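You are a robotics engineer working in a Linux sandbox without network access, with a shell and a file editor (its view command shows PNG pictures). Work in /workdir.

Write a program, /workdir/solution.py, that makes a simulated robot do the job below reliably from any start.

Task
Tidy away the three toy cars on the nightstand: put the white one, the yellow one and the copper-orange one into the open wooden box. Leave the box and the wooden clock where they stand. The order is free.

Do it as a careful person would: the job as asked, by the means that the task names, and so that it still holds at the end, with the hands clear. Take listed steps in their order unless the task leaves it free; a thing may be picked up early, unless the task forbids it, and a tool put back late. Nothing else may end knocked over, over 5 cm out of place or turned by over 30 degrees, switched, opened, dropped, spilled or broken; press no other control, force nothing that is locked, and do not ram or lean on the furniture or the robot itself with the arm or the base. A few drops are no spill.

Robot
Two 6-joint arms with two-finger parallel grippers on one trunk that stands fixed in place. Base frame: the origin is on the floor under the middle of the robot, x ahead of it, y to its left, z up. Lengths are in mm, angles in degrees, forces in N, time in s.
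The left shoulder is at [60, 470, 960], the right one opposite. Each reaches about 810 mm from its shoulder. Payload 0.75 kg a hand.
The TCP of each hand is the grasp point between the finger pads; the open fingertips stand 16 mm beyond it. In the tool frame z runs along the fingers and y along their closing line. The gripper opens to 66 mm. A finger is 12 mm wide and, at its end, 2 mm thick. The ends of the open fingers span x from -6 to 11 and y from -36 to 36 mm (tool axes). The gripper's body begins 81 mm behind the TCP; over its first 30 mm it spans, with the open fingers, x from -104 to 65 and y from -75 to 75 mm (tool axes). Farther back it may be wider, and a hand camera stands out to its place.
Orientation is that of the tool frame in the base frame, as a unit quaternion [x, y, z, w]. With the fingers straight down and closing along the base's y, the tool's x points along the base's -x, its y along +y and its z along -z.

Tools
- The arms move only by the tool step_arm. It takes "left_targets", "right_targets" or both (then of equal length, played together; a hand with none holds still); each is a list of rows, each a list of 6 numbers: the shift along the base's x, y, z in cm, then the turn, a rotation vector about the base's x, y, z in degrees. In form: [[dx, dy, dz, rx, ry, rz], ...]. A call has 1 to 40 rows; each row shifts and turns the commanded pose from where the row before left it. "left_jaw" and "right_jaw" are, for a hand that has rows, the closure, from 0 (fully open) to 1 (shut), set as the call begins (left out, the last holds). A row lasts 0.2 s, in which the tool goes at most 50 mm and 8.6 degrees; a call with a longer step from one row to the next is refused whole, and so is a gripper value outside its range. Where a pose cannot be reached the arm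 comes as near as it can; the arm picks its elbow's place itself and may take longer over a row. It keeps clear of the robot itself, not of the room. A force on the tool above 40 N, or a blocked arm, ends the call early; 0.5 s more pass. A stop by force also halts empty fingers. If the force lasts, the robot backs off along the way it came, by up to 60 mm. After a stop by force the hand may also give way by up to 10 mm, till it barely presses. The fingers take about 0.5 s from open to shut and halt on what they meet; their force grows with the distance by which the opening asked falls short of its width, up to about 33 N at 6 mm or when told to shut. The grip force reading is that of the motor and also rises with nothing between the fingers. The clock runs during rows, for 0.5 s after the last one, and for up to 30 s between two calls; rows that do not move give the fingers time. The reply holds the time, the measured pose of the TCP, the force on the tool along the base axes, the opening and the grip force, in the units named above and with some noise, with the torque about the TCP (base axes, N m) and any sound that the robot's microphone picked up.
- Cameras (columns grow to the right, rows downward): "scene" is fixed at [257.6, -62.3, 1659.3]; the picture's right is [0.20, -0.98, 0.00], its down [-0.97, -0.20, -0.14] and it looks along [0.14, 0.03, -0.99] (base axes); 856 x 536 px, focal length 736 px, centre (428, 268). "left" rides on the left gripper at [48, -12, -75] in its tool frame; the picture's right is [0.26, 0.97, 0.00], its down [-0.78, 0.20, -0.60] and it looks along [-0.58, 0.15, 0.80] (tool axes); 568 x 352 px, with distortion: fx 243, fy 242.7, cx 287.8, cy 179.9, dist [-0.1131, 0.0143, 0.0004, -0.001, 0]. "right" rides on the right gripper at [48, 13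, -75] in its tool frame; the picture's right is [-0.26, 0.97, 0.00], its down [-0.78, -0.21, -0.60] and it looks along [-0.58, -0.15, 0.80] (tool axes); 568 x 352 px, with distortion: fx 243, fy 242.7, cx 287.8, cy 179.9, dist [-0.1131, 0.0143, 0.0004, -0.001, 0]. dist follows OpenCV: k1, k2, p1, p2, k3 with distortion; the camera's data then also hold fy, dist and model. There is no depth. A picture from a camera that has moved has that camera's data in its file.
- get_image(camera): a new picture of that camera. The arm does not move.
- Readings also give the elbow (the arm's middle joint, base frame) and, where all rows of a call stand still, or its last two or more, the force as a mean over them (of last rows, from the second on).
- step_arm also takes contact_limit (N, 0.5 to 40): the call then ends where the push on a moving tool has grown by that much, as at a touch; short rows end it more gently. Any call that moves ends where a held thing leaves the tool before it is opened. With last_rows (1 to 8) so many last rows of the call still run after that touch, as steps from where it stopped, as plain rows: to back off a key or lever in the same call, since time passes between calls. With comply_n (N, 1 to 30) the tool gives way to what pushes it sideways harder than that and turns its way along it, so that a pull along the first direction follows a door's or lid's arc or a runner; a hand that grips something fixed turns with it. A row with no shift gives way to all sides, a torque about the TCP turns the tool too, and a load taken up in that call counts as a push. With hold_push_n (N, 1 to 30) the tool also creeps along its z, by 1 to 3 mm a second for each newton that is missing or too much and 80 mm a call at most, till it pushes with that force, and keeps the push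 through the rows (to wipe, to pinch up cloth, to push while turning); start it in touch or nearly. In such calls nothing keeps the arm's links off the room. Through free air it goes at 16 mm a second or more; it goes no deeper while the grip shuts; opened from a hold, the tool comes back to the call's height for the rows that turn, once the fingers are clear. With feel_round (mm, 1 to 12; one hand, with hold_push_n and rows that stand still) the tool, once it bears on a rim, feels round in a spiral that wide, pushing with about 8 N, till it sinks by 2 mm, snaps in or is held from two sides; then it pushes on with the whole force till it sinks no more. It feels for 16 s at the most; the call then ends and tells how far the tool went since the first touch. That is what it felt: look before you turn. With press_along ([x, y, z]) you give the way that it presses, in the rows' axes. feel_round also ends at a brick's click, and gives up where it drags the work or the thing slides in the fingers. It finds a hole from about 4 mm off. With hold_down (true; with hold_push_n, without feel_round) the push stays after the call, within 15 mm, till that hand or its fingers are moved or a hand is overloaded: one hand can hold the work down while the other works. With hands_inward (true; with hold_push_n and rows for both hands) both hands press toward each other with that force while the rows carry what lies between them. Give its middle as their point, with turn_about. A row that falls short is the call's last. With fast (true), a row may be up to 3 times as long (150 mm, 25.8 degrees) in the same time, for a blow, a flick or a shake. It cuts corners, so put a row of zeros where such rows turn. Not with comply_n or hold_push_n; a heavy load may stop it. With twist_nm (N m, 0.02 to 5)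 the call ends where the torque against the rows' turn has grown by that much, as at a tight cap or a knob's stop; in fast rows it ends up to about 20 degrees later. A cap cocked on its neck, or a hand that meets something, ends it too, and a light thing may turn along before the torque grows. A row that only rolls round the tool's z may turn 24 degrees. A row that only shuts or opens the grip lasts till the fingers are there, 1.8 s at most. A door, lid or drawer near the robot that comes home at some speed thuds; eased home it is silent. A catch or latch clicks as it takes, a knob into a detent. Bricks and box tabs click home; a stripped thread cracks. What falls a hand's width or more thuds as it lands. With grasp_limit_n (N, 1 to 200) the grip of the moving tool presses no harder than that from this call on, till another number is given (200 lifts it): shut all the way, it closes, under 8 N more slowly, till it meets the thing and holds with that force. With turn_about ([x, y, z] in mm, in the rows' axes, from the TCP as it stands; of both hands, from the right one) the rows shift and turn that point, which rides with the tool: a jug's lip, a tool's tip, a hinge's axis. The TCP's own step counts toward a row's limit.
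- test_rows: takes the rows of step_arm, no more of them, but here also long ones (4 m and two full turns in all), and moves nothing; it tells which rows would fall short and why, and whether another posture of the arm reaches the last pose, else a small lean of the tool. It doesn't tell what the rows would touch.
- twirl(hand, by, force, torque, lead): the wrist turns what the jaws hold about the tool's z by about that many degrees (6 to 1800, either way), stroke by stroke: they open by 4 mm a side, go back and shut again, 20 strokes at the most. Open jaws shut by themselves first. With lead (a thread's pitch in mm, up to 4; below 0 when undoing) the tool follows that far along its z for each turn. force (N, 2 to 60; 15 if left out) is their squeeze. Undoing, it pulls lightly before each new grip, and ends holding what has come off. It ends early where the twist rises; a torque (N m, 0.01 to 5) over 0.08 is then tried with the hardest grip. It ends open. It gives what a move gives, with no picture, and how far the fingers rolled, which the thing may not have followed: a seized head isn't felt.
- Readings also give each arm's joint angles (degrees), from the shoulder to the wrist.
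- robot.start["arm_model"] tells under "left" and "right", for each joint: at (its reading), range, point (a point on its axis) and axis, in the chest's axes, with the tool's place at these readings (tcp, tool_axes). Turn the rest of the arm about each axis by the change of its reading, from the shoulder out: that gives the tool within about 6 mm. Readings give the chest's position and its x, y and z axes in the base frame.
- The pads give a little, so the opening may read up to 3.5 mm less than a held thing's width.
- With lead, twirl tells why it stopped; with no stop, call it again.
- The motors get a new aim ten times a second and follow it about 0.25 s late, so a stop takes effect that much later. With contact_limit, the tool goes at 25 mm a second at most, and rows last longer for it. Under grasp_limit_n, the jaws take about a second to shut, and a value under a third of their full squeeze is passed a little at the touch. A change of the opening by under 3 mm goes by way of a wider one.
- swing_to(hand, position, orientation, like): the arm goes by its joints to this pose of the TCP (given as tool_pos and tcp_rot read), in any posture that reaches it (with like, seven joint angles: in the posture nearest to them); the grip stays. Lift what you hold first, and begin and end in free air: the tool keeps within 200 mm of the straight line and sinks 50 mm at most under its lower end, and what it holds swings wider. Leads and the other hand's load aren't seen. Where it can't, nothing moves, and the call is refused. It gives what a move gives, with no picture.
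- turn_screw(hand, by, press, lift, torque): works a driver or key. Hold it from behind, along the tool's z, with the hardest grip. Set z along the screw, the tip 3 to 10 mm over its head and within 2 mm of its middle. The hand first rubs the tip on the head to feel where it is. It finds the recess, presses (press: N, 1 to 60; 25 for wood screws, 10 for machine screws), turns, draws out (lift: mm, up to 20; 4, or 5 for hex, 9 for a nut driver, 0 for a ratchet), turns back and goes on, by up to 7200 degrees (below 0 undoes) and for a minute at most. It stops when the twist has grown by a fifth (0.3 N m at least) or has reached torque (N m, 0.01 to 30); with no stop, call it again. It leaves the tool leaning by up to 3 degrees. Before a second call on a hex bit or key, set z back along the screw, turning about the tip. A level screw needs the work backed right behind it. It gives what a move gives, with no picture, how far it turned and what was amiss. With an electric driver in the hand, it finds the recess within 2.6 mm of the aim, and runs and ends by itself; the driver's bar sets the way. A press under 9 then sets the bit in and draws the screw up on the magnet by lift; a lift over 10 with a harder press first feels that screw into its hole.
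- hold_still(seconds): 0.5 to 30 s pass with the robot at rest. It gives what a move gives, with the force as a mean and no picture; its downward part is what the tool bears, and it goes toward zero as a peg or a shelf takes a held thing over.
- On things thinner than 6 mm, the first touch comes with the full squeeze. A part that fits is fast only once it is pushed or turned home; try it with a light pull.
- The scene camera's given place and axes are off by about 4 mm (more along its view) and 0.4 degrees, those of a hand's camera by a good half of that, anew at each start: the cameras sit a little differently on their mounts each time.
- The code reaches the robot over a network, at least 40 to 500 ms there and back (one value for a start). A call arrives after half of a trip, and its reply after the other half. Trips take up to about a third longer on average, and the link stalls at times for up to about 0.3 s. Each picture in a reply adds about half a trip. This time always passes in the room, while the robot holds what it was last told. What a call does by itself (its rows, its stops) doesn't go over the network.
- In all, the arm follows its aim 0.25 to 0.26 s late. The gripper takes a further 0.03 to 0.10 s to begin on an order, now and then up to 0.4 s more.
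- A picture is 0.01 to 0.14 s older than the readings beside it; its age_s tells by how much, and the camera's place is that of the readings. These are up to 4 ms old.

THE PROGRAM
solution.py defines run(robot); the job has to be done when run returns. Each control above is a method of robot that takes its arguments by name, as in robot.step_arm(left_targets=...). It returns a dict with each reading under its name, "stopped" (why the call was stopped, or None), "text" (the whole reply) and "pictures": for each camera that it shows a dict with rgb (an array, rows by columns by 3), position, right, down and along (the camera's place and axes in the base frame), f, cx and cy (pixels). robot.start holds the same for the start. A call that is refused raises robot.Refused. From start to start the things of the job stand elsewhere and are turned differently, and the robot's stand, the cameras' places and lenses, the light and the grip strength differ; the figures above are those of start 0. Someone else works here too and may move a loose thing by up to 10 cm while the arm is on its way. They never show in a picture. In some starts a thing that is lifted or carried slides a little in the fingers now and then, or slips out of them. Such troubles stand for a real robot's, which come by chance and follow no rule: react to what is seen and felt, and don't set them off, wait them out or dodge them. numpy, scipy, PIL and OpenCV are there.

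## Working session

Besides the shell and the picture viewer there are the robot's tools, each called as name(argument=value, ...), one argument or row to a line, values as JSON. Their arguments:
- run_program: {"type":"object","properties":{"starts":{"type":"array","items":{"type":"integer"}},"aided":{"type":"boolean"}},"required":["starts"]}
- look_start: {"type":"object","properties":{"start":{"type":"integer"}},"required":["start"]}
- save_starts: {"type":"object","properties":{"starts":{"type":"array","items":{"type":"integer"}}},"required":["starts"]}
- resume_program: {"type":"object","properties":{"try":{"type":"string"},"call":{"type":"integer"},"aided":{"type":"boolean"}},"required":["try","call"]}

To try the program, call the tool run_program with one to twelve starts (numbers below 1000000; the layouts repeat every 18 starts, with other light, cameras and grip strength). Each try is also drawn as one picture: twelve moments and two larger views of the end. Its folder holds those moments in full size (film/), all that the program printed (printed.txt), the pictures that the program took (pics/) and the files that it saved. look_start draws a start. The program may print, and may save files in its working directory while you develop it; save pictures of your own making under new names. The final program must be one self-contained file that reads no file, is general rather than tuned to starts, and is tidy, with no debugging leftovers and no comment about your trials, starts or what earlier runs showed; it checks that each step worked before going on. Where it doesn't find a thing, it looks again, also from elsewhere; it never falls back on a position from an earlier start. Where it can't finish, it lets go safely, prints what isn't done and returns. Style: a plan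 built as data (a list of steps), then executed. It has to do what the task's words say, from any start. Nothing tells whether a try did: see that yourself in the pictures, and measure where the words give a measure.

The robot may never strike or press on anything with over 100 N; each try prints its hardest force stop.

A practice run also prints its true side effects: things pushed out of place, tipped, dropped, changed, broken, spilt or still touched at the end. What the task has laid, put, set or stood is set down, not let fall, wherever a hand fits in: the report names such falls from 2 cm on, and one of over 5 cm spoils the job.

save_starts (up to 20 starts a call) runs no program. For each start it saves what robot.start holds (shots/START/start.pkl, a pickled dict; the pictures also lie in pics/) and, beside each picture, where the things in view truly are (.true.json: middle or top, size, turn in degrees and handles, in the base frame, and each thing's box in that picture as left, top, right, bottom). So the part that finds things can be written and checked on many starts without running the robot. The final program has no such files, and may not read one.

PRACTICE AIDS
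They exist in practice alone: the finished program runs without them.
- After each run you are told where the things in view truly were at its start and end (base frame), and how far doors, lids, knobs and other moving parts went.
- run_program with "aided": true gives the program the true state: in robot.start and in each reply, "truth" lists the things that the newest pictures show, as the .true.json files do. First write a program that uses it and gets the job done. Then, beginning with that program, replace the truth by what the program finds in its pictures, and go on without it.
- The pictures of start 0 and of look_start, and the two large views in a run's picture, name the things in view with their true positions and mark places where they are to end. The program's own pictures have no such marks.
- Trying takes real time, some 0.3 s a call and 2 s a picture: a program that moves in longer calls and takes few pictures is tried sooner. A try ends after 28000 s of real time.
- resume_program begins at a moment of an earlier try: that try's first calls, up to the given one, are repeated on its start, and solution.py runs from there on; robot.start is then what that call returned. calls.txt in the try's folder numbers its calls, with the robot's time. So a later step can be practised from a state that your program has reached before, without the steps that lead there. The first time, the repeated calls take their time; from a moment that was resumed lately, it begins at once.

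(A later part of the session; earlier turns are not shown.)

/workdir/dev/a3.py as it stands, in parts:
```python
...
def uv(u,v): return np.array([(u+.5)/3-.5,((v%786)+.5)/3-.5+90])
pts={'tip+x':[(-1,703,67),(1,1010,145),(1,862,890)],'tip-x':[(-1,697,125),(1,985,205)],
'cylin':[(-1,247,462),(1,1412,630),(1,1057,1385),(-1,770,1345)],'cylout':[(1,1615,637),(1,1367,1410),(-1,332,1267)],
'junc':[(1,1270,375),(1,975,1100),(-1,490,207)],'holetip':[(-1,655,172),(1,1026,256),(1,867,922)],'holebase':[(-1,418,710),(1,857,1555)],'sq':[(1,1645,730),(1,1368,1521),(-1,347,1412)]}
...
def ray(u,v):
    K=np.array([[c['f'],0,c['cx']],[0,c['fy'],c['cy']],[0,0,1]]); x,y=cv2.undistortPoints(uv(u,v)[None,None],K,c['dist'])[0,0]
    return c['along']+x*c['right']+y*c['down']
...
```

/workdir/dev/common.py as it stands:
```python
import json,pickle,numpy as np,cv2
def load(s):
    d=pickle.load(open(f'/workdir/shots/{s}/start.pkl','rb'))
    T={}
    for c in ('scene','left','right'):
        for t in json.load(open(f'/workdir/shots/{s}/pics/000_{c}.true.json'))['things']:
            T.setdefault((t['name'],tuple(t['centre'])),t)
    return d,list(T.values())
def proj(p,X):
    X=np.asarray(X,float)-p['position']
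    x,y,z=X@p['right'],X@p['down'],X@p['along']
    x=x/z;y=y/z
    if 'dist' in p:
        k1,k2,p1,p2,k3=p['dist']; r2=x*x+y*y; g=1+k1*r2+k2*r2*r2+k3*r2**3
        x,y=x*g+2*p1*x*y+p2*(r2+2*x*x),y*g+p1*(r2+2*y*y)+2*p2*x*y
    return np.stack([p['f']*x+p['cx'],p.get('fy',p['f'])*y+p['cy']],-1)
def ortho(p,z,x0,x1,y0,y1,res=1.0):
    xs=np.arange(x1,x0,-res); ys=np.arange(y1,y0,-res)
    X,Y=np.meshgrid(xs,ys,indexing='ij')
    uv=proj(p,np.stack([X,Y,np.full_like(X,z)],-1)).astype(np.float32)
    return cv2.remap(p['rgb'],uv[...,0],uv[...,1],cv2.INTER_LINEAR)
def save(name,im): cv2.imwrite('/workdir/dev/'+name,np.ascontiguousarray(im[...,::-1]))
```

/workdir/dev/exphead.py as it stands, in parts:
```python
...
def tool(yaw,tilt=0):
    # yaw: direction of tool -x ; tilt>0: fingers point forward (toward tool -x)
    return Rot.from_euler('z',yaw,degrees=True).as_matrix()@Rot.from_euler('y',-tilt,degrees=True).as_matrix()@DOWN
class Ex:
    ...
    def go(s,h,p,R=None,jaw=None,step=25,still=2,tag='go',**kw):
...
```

```bash
cd /workdir/dev; cat >> a3.py <<'E'
print('joint')
del pts['holebase']
def cam(q):
    p=dict(c); R=Rot.from_rotvec(np.radians(q[3:6])).as_matrix(); p['position']=c['position']+q[:3]
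    for k in('right','down','along'):p[k]=R@c[k]
    return p
def res(q):
    p=cam(q); r=[q[:3]/2.5,q[3:6]/.25,[(q[7+2]-16)/.5,(q[7]-6)/1]]
    for i,o in enumerate(pts.values()):
        X=q[7+3*i:10+3*i]
        r+=[proj(p,[X[0],s*(X[1]+(21.45 if v<786 else q[6])),X[2]])-uv(u,v) for s,u,v in o]
    return np.concatenate(r)
f=least_squares(res,np.r_[np.zeros(7),np.tile([10,5,-20],len(pts))])
print(f.x[:7].round(2),np.abs(f.fun).max())
for i,k in enumerate(pts):print(k,f.x[7+3*i:10+3*i].round(1))
c=cam(f.x)
T=f.x[7:10];J=f.x[7+12:7+15]
n=np.cross(J-T,[0,1,0])
for u,v in[(1400,385),(1200,260),(1160,1112),(600,980),(265,133)]:
    r=ray(u,v); t=(T-c['position'])@n/(r@n); X=c['position']+t*r; print(X.round(1),abs(X[1])-(21.45 if v<786 else 0))
# inner face outline on plane y
for u,v in[(405,765),(560,410),(440,745),(395,175),(300,240),(250,370),(35,762)]:
    r=ray(u,v); y=-21.45-np.interp(v,[0,700],[2,6]); t=(y-c['position'][1])/r[1]; print((u,v),(c['position']+t*r).round(1))
E
python3 a3.py | sed -n '/joint/,$p'
```

```text
joint
[-1.26  2.43 -0.81  0.   -0.03 -0.28 -0.49] 17.82482724678539
tip+x [ 6.2  0.3 16. ]
tip-x [-2.2 -0.4 14. ]
cylin [ 17.2   7.3 -59.1]
cylout [ 17.4  25.6 -59.2]
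junc [ 19.8   3.9 -42.2]
holetip [ 3.9  0.8 -2.7]
sq [ 17.4  22.1 -64.9]
[ 19.1  40.2 -39.2] 18.748106152334213
[ 14.3  32.9 -18.9] 11.444116845129283
[ 18.8  18.7 -38. ] 18.725657765582778
[ 18.4 -20.5 -36.3] 20.482413677234476
[ 18.8 -41.2 -38.1] 19.773550070135524
(405, 765) [-18.2 -27.4 -59.5]
(560, 410) [-15.  -25.8 -26.8]
(440, 745) [-26.1 -27.4 -55.5]
(395, 175) [ 28.1 -24.4 -52.4]
(300, 240) [ 28.7 -24.8 -57.9]
(250, 370) [ 25.2 -25.6 -60.7]
(35, 762) [ 19.  -27.4 -71.2]
```

```bash
cd /workdir/dev; cat > kin.py <<'E'
import numpy as np
def rz(a): c,s=np.cos(a),np.sin(a); return np.array([[c,-s,0],[s,c,0],[0,0,1.]])
def ry(a): c,s=np.cos(a),np.sin(a); return np.array([[c,0,s],[0,1,0],[-s,0,c]])
def rx(a): c,s=np.cos(a),np.sin(a); return np.array([[1,0,0],[0,c,-s],[0,s,c]])
def frames(h,q):
    """link frames, x along the link, z up when stretched forward"""
    s=-1 if h=='left' else 1
    q1,q2,_,q4,q5,q6,q7=np.radians(q)
    S=np.array([60,-470*s,960.])
    R1=rz(s*q1)@ry(q2); E=S+R1@[59.55,0,300]
    R2=R1@ry(q4-np.pi/2); M=E+R2@[200,0,0]
    R3=R2@rx(s*q5); W=M+R3@[100,0,0]
    R4=R3@ry(q6); G=W+R4@[104.7,0,0]
    R5=R4@rx(s*q7); T=G+R5@[95,0,0]
    Rt=R5@np.array([[0,0,1],[0,1,0],[-1,0,0.]])
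    return [(S,R1),(E,R2),(M,R3),(W,R4),(T,Rt)]
E
cat > a4.py <<'E'
from common import *
from kin import *
from scipy.spatial.transform import Rotation as Rot
import itertools,sys
BOX={1:[((-25,200),(-22,22),(-22,22))],2:[((0,120),(-32,32),(-25,35))],3:[((-15,105),(-30,30),(-25,35))],4:[((-35,35),(-75,75),(-111,-81)),((-104,-50),(-24,24),(-125,-81)),((38,62),(-25,25),(-90,-68))]}
def draw(im,p,h,q,k):
    F=frames(h,q)
    for i,bs in BOX.items():
        for b in bs:
            C=np.array(list(itertools.product(*b)),float)@F[i][1].T+F[i][0]; U=((proj(p,C)+.5)*k).astype(int)
            for a in range(8):
                for m in(1,2,4):
                    if not a&m: cv2.line(im,tuple(U[a]),tuple(U[a|m]),[None,(0,255,0),(255,255,0),(0,255,255),(255,0,255)][i],1)
if __name__=='__main__':
  ims=[]
  for s,h in[(6,'right'),(10,'left'),(14,'right'),(16,'left'),(13,'right'),(5,'left')]:
    d,T=load(s);p=d['pictures']['scene'];q=d[h+'_joint angles'];F=frames(h,q)
    print(F[4][0]-d[h+'_tool_pos'],np.degrees(Rot.from_matrix(F[4][1]@Rot.from_quat(d[h+'_tcp_rot']).as_matrix().T).as_rotvec()))
    im=cv2.resize((255*(p['rgb']/255.)**.7).astype(np.uint8),None,fx=2,fy=2,interpolation=cv2.INTER_CUBIC);draw(im,p,h,q,2)
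    u,v=(proj(p,F[3][0])*2).astype(int); im=cv2.copyMakeBorder(im,400,400,400,400,0); ims.append(im[v+130:v+700,u+60:u+740])
  save('z.png',np.vstack([np.hstack(ims[i:i+2]) for i in(0,2,4)]))
E
python3 a4.py
```

```text
[-0.01825219  0.08323428  0.20049435] [-0.05845378  0.07567527 -0.01477765]
[ 0.46033352  0.16915592 -0.27074361] [0.1126856  0.06105635 0.01449824]
[0.10116744 0.10324616 0.54250938] [-0.0041945  -0.08331866  0.08743254]
[-0.14454447  0.0913979  -0.37318356] [0.00554482 0.13143334 0.01548986]
[-0.16309261  0.51333857  0.33623101] [ 0.09250914 -0.00764275  0.08441398]
[-0.31394369  0.35459338 -0.04460632] [0.07566078 0.12461162 0.01498824]
```

View /workdir/dev/z.png

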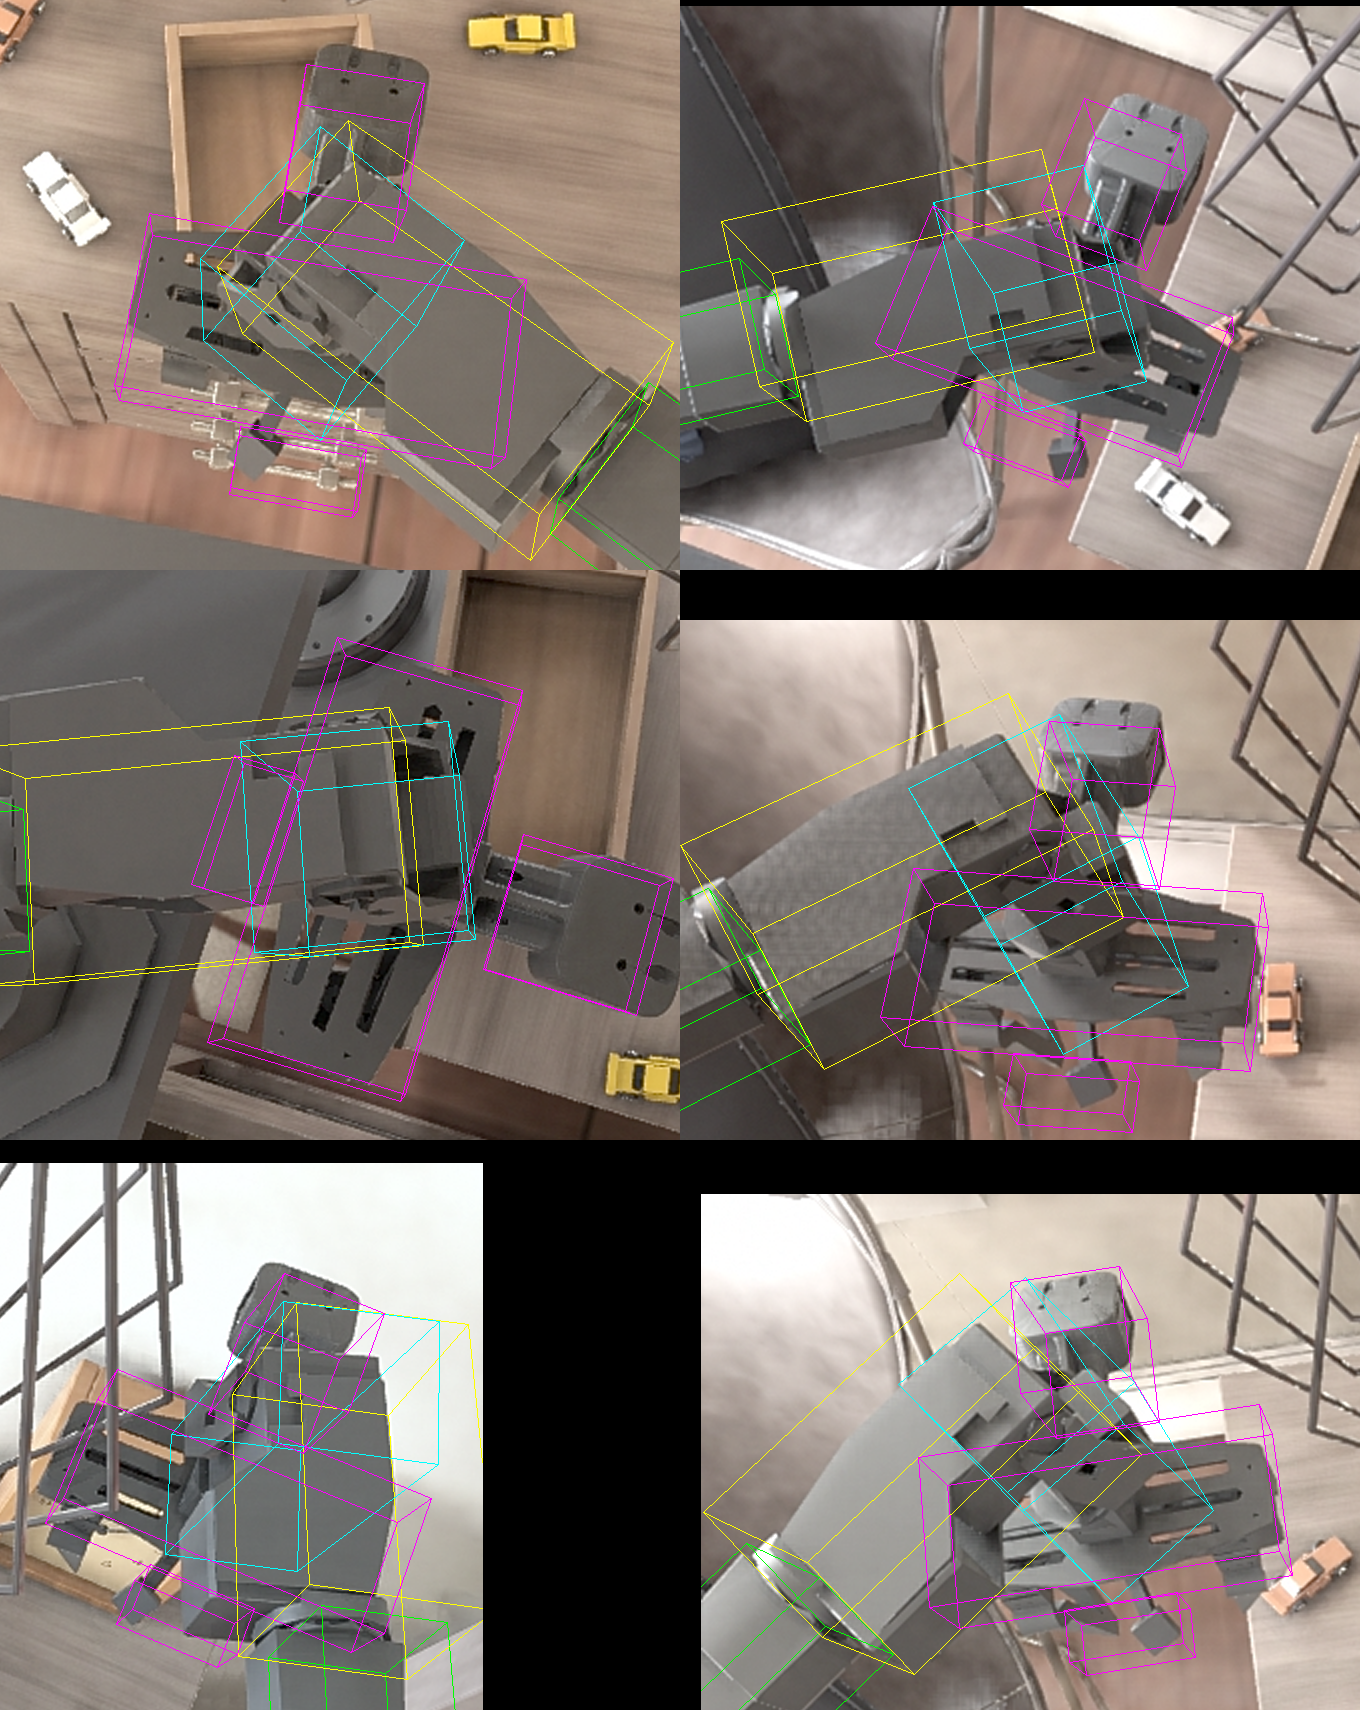

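```bash
cd /workdir/dev; cat > o.py <<'E'
from common import *
ims=[]
for s in [5,6,1,9,12,17]:
    d,T=load(s); p=dict(d['pictures']['scene'])
    L=[t for t in T if 'pend' in t['name']][0]; a=np.radians(L['yaw']+90); R=np.array([[np.cos(a),-np.sin(a),0],[np.sin(a),np.cos(a),0],[0,0,1]])
    p['position']=(p['position']-[*L['centre'][:2],0])@R+[470,-130,0]
    for k in('right','down','along'):p[k]=p[k]@R
    m=(255*(ortho(p,691,350,900,-850,-300,1)/255.)**.7).astype(np.uint8)
    for x in range(400,900,100):
        cv2.line(m,(0,900-x),(550,900-x),(0,255,0)); cv2.putText(m,str(x),(2,900-x-3),0,.4,(0,255,0))
    for y in range(-800,-300,100):
        cv2.line(m,(-300-y,0),(-300-y,550),(0,255,0)); cv2.putText(m,str(y),(-300-y+2,12),0,.4,(0,255,0))
    cv2.putText(m,f"{s} cam {p['position'].round()}",(5,540),0,.5,(255,255,0)); ims.append(m)
save('z.png',np.vstack([np.hstack(ims[:3]),np.hstack(ims[3:])]))
E
python3 o.py
```

```text
(no output)
```

View /workdir/dev/z.png

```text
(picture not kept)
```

```bash
cd /workdir/dev; ls; cat > feas.py <<'E'
from common import *
import itertools,sys
def rotz(a):
    a=np.radians(a);c,s,o=np.cos(a),np.sin(a),np.zeros_like(a);return np.stack([c,-s,o,s,c,o,o,o,o+1],-1).reshape(a.shape+(3,3))
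def roty(a):
    a=np.radians(a);c,s,o=np.cos(a),np.sin(a),np.zeros_like(a);return np.stack([c,o,s,o,o+1,o,-s,o,c],-1).reshape(a.shape+(3,3))
DOWN=np.diag([-1.,1,-1])
def ik(h,P,R):
    s=-1 if h=='left' else 1
    S=np.array([60,-470*s,960.]); Z=R[:,:,2]; W=P-199.7*Z; D=W-S
    az=np.arctan2(D[:,1],D[:,0]); r=np.hypot(D[:,0],D[:,1]); d=np.hypot(r,D[:,2]); L1=np.hypot(59.55,300)
    a=np.arccos(np.clip((L1**2+d*d-9e4)/(2*L1*d),-1,1)); el=np.arctan2(D[:,2],r)+a
    out=np.stack([np.cos(az),np.sin(az),0*az],-1); side=np.stack([-np.sin(az),np.cos(az),0*az],-1)
    E=S+L1*(np.cos(el)[:,None]*out+np.sin(el)[:,None]*[0,0,1]); F=W-E; F/=np.linalg.norm(F,axis=1)[:,None]
    q2=90-np.degrees(el)-11.23; q4=90-q2-np.degrees(np.arcsin(F[:,2]))
    A=np.cross(F,Z); q6=np.degrees(np.arctan2(np.linalg.norm(A,axis=1),(F*Z).sum(1))); A/=np.linalg.norm(A,axis=1)[:,None]
    q5=np.degrees(np.arctan2((np.cross(side,A)*F).sum(1),(side*A).sum(1)))
    q7=np.degrees(np.arctan2((np.cross(A,R[:,:,1])*Z).sum(1),(A*R[:,:,1]).sum(1)))
    ok=(d<598)&(q2<66)&(q6>15)&(q6<120)&(abs(q5)<120)&(abs(q7)<165)
    return S,E,W,F,A,Z,ok,np.stack([np.degrees(az)*s,q2,q4,q5*s,q6,q7*s],-1)
def toolspheres(gap):
    L=[(-82,0,-103,33),(-48,0,-112,18),(53,13,-82,12),(53,-13,-82,12),(0,0,-125,30)]
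    for y in(-57,-28,0,28,57):
        w=8 if abs(y)>50 else 16
        L+=[(w,y,-94,19),(-w,y,-94,19)]
    for sg in(-1,1):
        for z in(13,5,-5,-17,-30,-44,-60):
            t=min(2+(16-z)*.4,28); w=min(6+(16-z)*.28,27); r=max(t/2,2.5)
            L+=[(sx*max(w-r,0),sg*(gap/2+t/2),z,r) for sx in(-1,1)]
    return np.array(L,float)
def spheres(h,P,R,gap):
    S,E,W,F,A,Z,ok,q=ik(h,P,R); T=toolspheres(gap)
    pts=[P[:,None]+np.einsum('nij,kj->nki',R,T[:,:3])]; rad=[T[:,3]]
    for f,a,r in[(-300,0,45),(-250,0,32),(-210,0,27),(-170,0,27),(-135,0,30),(-85,20,26),(-85,-20,26),(-50,20,26),(-50,-20,26),(-20,8,26),(-20,-8,26),(0,8,25),(0,-8,25)]:
        pts.append((W+f*F+a*A)[:,None]);rad.append([r])
    for z in(25,55): pts.append((W+z*Z)[:,None]);rad.append([30])
    return np.concatenate(pts,1),np.concatenate(rad),ok,q
def boxsdf(X,c,yaw,half):
    q=np.abs((X-c)@rotz(np.array(float(yaw))))-half
    return np.linalg.norm(np.maximum(q,0),axis=-1)+np.minimum(q.max(-1),0)
def lampsdf(X,c):
    r=np.linalg.norm(X[...,:2]-c,axis=-1); z=X[...,2]
    a=np.array([97,1005.]);b=np.array([158,1146.]);e=(b-a)/np.linalg.norm(b-a)
    t=np.clip((r-a[0])*e[0]+(z-a[1])*e[1],0,np.linalg.norm(b-a))
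    dside=np.hypot(r-a[0]-t*e[0],z-a[1]-t*e[1]); sg=(r-a[0])*e[1]-(z-a[1])*e[0]
    d=np.where(r<97,np.maximum(1005-z,sg),np.where(sg>0,dside,np.where(z>1146,r-158,sg)))
    return np.where(z>1146,r-158,d)
def opensdf(X,c,yaw):
    q=np.abs((X-c)@rotz(np.array(float(yaw))))[...,:2]-[65,107]
    d=np.abs(np.linalg.norm(np.maximum(q,0),axis=-1)+np.minimum(q.max(-1),0))-5; v=X[...,2]-757
    return np.hypot(np.maximum(d,0),np.maximum(v,0))+np.minimum(np.maximum(d,v),0)
CLK={0:(666,-320),1:(616,-400),6:(666,-330),9:(680,90)}
def world(s):
    d,T=load(s); g=lambda n:[t for t in T if n in t['name']]
    L=g('pend')[0]; B=g('box')[0]; K=g('clock'); K=K[0]['centre'] if K else [*CLK[s],791]
    n=rotz(np.array(L['yaw']+90.))[:,0]
    def clear(X,rad,others):
        r={'lamp':lampsdf(X,L['centre'][:2]),'box':opensdf(X,B['centre'],B['yaw']),'clock':boxsdf(X,K,L['yaw'],[65,30,100]),'wall':185-(X-L['centre'])@n}
        for i,c in enumerate(others): r[f'car{i}']=boxsdf(X,np.array(c['centre'])-[0,0,2],c['yaw'],[36,14,10])+8
        return {k:(v-rad).min(1) for k,v in r.items()}
    return g('toy'),B,clear
if __name__=='__main__':
  tilts=np.arange(-40,41,10.)
  for s in range(18):
    cars,B,clear=world(s); print('=== start',s)
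    for h in('left','right'):
        g=np.array(list(itertools.product(np.arange(-30,31,10.),np.arange(-75,76,15.),np.arange(0,360,15.),tilts)))
        Rb=rotz(np.array(float(B['yaw']))); P=np.c_[g[:,:2],np.full(len(g),717.)]@Rb.T+[*B['centre'][:2],0]
        R=rotz(g[:,2]+B['yaw'])@roty(-g[:,3])@DOWN
        ex=np.abs(rotz(g[:,2])[:,:2,:2])@[36,14]; fit=(np.array([60,102])-np.abs(g[:,:2])-ex).min(1)
        m=fit>8; g,P,R,fit=g[m],P[m],R[m],fit[m]
        sc=fit+10
        for dz in(0,40,75):
            X,rad,ok,q=spheres(h,P+[0,0,dz],R,40); c=clear(X,rad,[]); c['box']=c['box']+10
            sc=np.minimum(sc,np.where(ok,np.min(list(c.values()),0),-99))
        print(h[0],'place',' '.join(f"{int(t)}:{sc[g[:,3]==t].max():4.0f}({(sc[g[:,3]==t]>20).sum()})" for t in tilts))
        for c in cars:
            g2=np.array(list(itertools.product([0,180.],tilts))); R=rotz(g2[:,0]+c['yaw'])@roty(-g2[:,1])@DOWN; sc=np.full(len(g2),99.)
            for dz in(0,40):
                X,rad,ok,q=spheres(h,np.tile([*c['centre'][:2],708.+dz],(len(g2),1)),R,50); cl=clear(X,rad,[o for o in cars if o is not c]);cl['box']=cl['box']+8
                sc=np.minimum(sc,np.where(ok,np.min(list(cl.values()),0),-99))
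            if sc.max()>0: print('   car',c['centre'][:2],' '.join(f'{v:3.0f}' if v>-99 else '  .' for v in sc.reshape(2,-1).max(0)))
E
time python3 feas.py
```

```text
a1.py
a2.py
a3.py
a4.py
common.py
exphead.py
kin.py
lampfit.py
m0.png
m1.png
m2.png
o.py
sheet.py
summ.py
z.png
=== start 0
l place -40:  -5(0) -30: -99(0) -20: -99(0) -10: -99(0) 0: -99(0) 10: -99(0) 20: -99(0) 30: -99(0) 40:  -5(0)
   car [396.0, 11.0]   .  23  41  42  32  42  49  38   .
   car [485.0, 61.0]   .  27   .   .   .  33  30  27   .
r place -40:  13(0) -30:  20(3) -20:  23(4) -10:  24(3) 0:   7(0) 10:  24(3) 20:  23(4) 30:  23(2) 40:  18(0)
   car [396.0, 11.0]   .   .   .   .   .  19   6  -3   .
   car [486.0, -292.0]  68  69  66  51  36  43  58  69  68
=== start 1
l place -40: -99(0) -30: -99(0) -20: -99(0) -10: -99(0) 0: -99(0) 10: -99(0) 20: -99(0) 30: -99(0) 40: -99(0)
   car [353.0, -10.0]  50  47  43  39  33  39  43  47  50
   car [444.0, 5.0]  25  25  25   .   .   .  25  25  25
r place -40:  13(0) -30:  20(0) -20:  22(2) -10:  24(16) 0:   6(0) 10:  24(22) 20:  21(1) 30:  19(0) 40:  18(0)
   car [353.0, -10.0]  50  47  43  39  33  39  43  47  50
   car [337.0, -470.0]  99  99  99  99  85  75  97  99  99
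=== start 2
l place -40: -99(0) -30: -99(0) -20: -99(0) -10: -99(0) 0: -99(0) 10: -99(0) 20: -99(0) 30: -99(0) 40: -99(0)
   car [353.0, 71.0]  42  42  41  40  39  40  41  42  42
r place -40:  13(0) -30:  20(3) -20:  25(3) -10:  24(7) 0:  11(0) 10:  24(9) 20:  24(2) 30:  19(0) 40:  18(0)
   car [353.0, 71.0]  42  42   .   .   .   .   .  42  42
   car [411.0, 5.0]  34  36  29  12   .  12  29  36  34
   car [356.0, -424.0]  37  40  45  53  99  91  81   .   .
=== start 3
l place -40:  -3(0) -30: -99(0) -20: -99(0) -10: -99(0) 0: -99(0) 10: -99(0) 20: -99(0) 30:  -5(0) 40:  -3(0)
   car [420.0, -7.0]   6   9   9   .   .   .   9   9   6
   car [430.0, 48.0]   8  10  13  14  14  14  13  10   8
r place -40:  13(0) -30:  20(5) -20:  26(6) -10:  24(10) 0:   7(0) 10:  24(10) 20:  24(4) 30:  23(2) 40:  18(0)
   car [420.0, -7.0]   6   9   9  10   .  10   9   9   6
   car [472.0, -368.0] -12  -6   6  -0  -7  -0   6  12  19
=== start 4
l place -40: -99(0) -30: -99(0) -20: -99(0) -10: -99(0) 0: -99(0) 10: -99(0) 20: -99(0) 30: -99(0) 40: -99(0)
   car [314.0, -33.0]  99  99  99  87  71  69  88  99  99
   car [492.0, 70.0]  68  79  94  89   .  67  88  99  97
r place -40:  13(0) -30:  20(5) -20:  18(0) -10:   2(0) 0: -13(0) 10:   3(0) 20:  18(0) 30:  15(0) 40:  18(0)
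   car [314.0, -33.0]  99  99  99  75  50  69  88  99  99
   car [361.0, -384.0]  99  99  99  93  77  73  93  99  99
=== start 5
l place -40:  -5(0) -30: -99(0) -20: -99(0) -10: -99(0) 0: -99(0) 10: -99(0) 20: -99(0) 30: -99(0) 40:  -5(0)
   car [300.0, 39.0]  52  61  73  81  72  81  86  74  65
   car [466.0, 46.0]   .  80  88   .   .  63  82  80   .
r place -40:  13(0) -30:  20(0) -20:  23(1) -10:  13(0) 0:  -3(0) 10:  13(0) 20:  20(0) 30:  23(1) 40:  18(0)
   car [300.0, 39.0]  27  39  51  62  72  62  51  39  27
   car [437.0, -394.0]  12  17  25  99  86  76  66   .   .
=== start 6
l place -40:  -7(0) -30: -99(0) -20: -99(0) -10: -99(0) 0: -99(0) 10: -99(0) 20: -99(0) 30: -99(0) 40:  -6(0)
   car [393.0, 9.0]   .  21  42  39  33  39  44  42   .
   car [516.0, 77.0]  48  56  63  69   .  69  63  56  48
r place -40:  13(0) -30:  20(4) -20:  26(8) -10:  24(29) 0:  21(30) 10:  24(29) 20:  24(8) 30:  23(3) 40:  18(0)
   car [393.0, 9.0]   . -17   .   .   .  26  20  13   .
=== start 7
l place -40: -99(0) -30: -99(0) -20: -99(0) -10: -99(0) 0: -99(0) 10: -99(0) 20: -99(0) 30: -99(0) 40: -99(0)
   car [354.0, -84.0]   .  67   .   .   .   .  63  67   .
   car [518.0, 57.0]  45  46  41   .   .   .  41  46  45
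r place -40:  13(0) -30:  13(0) -20: -10(0) -10: -32(0) 0: -35(0) 10: -32(0) 20: -10(0) 30:  13(0) 40:   9(0)
   car [354.0, -84.0]  -1  63  41  23  11  23  41  63  10
=== start 8
l place -40: -99(0) -30: -99(0) -20: -99(0) -10: -99(0) 0: -99(0) 10: -99(0) 20: -99(0) 30: -99(0) 40: -99(0)
   car [319.0, 64.0]  99  99  99  99  99  99  99  99  99
r place -40:  13(0) -30:  20(0) -20:  16(0) -10:  11(0) 0:  -3(0) 10:  11(0) 20:  18(0) 30:  19(0) 40:  18(0)
   car [478.0, -415.0]  41  46  56  61  48  54  58  67  80
=== start 9
l place -40:  13(0) -30:  18(0) -20:  15(0) -10:  -5(0) 0: -13(0) 10:  -5(0) 20:  15(0) 30:  13(0) 40:  18(0)
   car [254.0, 357.0]  70  68  68  52   .  52  45   .   .
   car [412.0, 409.0]   8  21  30  32  21  30  30  21 -30
r place -40: -99(0) -30: -99(0) -20: -99(0) -10: -99(0) 0: -99(0) 10: -99(0) 20: -99(0) 30: -99(0) 40: -99(0)
=== start 10
l place -40:  -3(0) -30: -99(0) -20: -99(0) -10: -99(0) 0: -99(0) 10: -99(0) 20: -99(0) 30: -99(0) 40:  -3(0)
   car [329.0, 24.0]  45  51  56  62  54  54  56  51  45
   car [457.0, 41.0]   .  51   .   .   .  78  66  54   .
r place -40:  13(0) -30:  20(5) -20:  26(16) -10:  32(120) 0:  33(109) 10:  30(133) 20:  24(12) 30:  23(3) 40:  18(0)
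   car [329.0, 24.0]   .   .  -5   .  54  37  22   .   .
   car [479.0, -284.0]   . -19 -19  15   2  15   .   .   .
=== start 11
l place -40: -99(0) -30: -99(0) -20: -99(0) -10: -99(0) 0: -99(0) 10: -99(0) 20: -99(0) 30: -99(0) 40: -99(0)
   car [304.0, 5.0]  88  89  90  92  90  80  90  89  88
r place -40:  13(0) -30:  20(5) -20:  26(15) -10:  32(51) 0:  21(23) 10:  30(56) 20:  24(3) 30:  23(3) 40:  18(0)
   car [304.0, 5.0]  -2   .  15  80  68  80  60   .  44
   car [464.0, 31.0]   .   .   .   .   .   .   .  14   .
=== start 12
l place -40:  11(0) -30:   6(0) -20:  -2(0) -10: -99(0) 0: -99(0) 10: -99(0) 20:  -2(0) 30:   6(0) 40:   5(0)
   car [390.0, 80.0]  35  33  32  31  31  31  32  33  35
r place -40:  13(0) -30:  18(0) -20:   7(0) -10: -17(0) 0: -26(0) 10: -17(0) 20:   7(0) 30:  13(0) 40:  18(0)
   car [464.0, -313.0]  65  60  64  60  58  46  53  60  65
=== start 13
l place -40:   8(0) -30:   6(0) -20: -99(0) -10: -99(0) 0: -99(0) 10: -99(0) 20: -99(0) 30:   6(0) 40:   5(0)
   car [327.0, 43.0]   .   .   .  18  29  42  46   .   .
   car [432.0, 40.0]   .   .   .   .  15  21  27   .   .
r place -40:  13(0) -30:  18(0) -20:   3(0) -10: -20(0) 0: -30(0) 10: -20(0) 20:   3(0) 30:  13(0) 40:  13(0)
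   car [327.0, 43.0]   2   9   9  18   .  19   6  -2   2
   car [479.0, -428.0]  79  77  69  55  42  55  63  69  79
=== start 14
l place -40: -99(0) -30: -99(0) -20: -99(0) -10: -99(0) 0: -99(0) 10: -99(0) 20: -99(0) 30: -99(0) 40: -99(0)
r place -40:  13(0) -30:  20(4) -20:  26(10) -10:  32(176) 0:  34(250) 10:  30(165) 20:  24(19) 30:  23(6) 40:  18(0)
   car [486.0, -4.0]  -2   .   .   .   .   .   .   .   3
   car [514.0, -141.0]  17  -2 -16 -25 -25 -25 -16  -2  17
   car [482.0, -426.0]   . -50 -40 -26 -10   9   .   .   .
=== start 15
l place -40:  13(0) -30:  16(0) -20: -99(0) -10: -99(0) 0: -99(0) 10: -99(0) 20: -99(0) 30:  15(0) 40:  11(0)
   car [378.0, 67.0]  35  38  42  45  44  45  42  38  35
   car [541.0, 58.0]  -2   1   .   .   .   .   .   1   1
r place -40:  13(0) -30:  19(0) -20:  23(1) -10:   2(0) 0:  -4(0) 10:   2(0) 20:  20(0) 30:  15(0) 40:  18(0)
   car [378.0, 67.0]  19  27  35   .   .   .  35  27  19
   car [522.0, -266.0]   .   .  29  13  -2 -31 -10   .   .
=== start 16
l place -40: -99(0) -30: -99(0) -20: -99(0) -10: -99(0) 0: -99(0) 10: -99(0) 20: -99(0) 30: -99(0) 40: -99(0)
   car [361.0, 68.0]  54  57  61  65  68  65  61  57  54
   car [498.0, 45.0]   1  24   .   .   .   .   .  32  25
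r place -40:  13(0) -30:  20(4) -20:  23(2) -10:   9(0) 0:  -3(0) 10:   9(0) 20:  20(0) 30:  15(0) 40:  18(0)
   car [361.0, 68.0]   .   .   .   .   .   .  53  44   .
   car [455.0, -346.0] -20 -25  -5  13  28  15   8  -4  -8
=== start 17
l place -40:  -3(0) -30: -99(0) -20: -99(0) -10: -99(0) 0: -99(0) 10: -99(0) 20: -99(0) 30: -99(0) 40:  -3(0)
   car [339.0, 64.0]  54  53  53  51  48  51  53  53  54
   car [430.0, 44.0]  30  30  29  29  29  29  29  30  30
r place -40:  13(0) -30:  20(3) -20:  23(6) -10:  24(22) 0:  18(0) 10:  24(23) 20:  24(5) 30:  23(3) 40:  18(0)
   car [339.0, 64.0]  54  53  53   .   .   .  53  53  54
   car [430.0, 44.0]   . -15   .   .   .   .  13  20   .
   car [445.0, -299.0]  -8  -8  -2  31  20  31  -2   .   .
real	0m53.753s
user	0m48.860s
sys	0m3.843s
```

```bash
cd /workdir; cat > dev/exp2.py <<'E'
def rz(a): c,s=np.cos(a),np.sin(a); return np.array([[c,-s,0],[s,c,0],[0,0,1.]])
def ry(a): c,s=np.cos(a),np.sin(a); return np.array([[c,0,s],[0,1,0],[-s,0,c]])
def rx(a): c,s=np.cos(a),np.sin(a); return np.array([[1,0,0],[0,c,-s],[0,s,c]])
def fk(h,q):
    s=-1 if h=='left' else 1
    q1,q2,q4,q5,q6,q7=np.radians(q)
    S=np.array([60,-470*s,960.])
    R1=rz(s*q1)@ry(q2); E=S+R1@[59.55,0,300]
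    R3=R1@ry(q4-np.pi/2)@rx(s*q5); W=E+R3@[300,0,0]
    R5=R3@ry(q6)@rx(s*q7)
    return W+R5@[199.7,0,0],R5@np.array([[0,0,1],[0,1,0],[-1,0,0.]])
def ikn(h,p,R,q):
    from scipy.optimize import least_squares
    def f(q):
        a,b=fk(h,q); return np.r_[a-p,200*Rot.from_matrix(b@R.T).as_rotvec()]
    return least_squares(f,q).x
def run(robot):
    e=Ex(robot); rng=np.random.default_rng(1); data=[]
    J=lambda h:np.delete(e.last[h+'_joint angles'],2)
    try:
        e.go('right',[350,-400,960],tool(0)); e.go('left',[330,180,930],tool(0))
        for h,bases in(('left',[([330,180,850],tool(-30,10)),([480,130,840],tool(-40,30))]),('right',[([340,-400,850],tool(30,0)),([300,-120,850],tool(50,25))])):
            for p,R in bases:
                e.go(h,p,R); q0=ikn(h,np.array(p),R,J(h)); q=q0.copy()
                for k in range(22):
                    amp=[2.5,2.5,0.6,0.6][k%4]
                    qn=(q0 if k%4<2 else q)+rng.uniform(-1,1,6)*amp*[1,1,1,3,2,4]
                    P,RR=fk(h,qn); e.go(h,P,RR,step=10,still=1 if k%2 else 0,tag='j')
                    data.append((h,q.copy(),qn.copy(),J(h),e.last[h+'_force'])); q=qn
    finally:
        e.save(); pickle.dump(data,open('j.pkl','wb')); print('\n'*40)
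E
cat dev/exphead.py dev/exp2.py > solution.py
```

```text
(no output)
```

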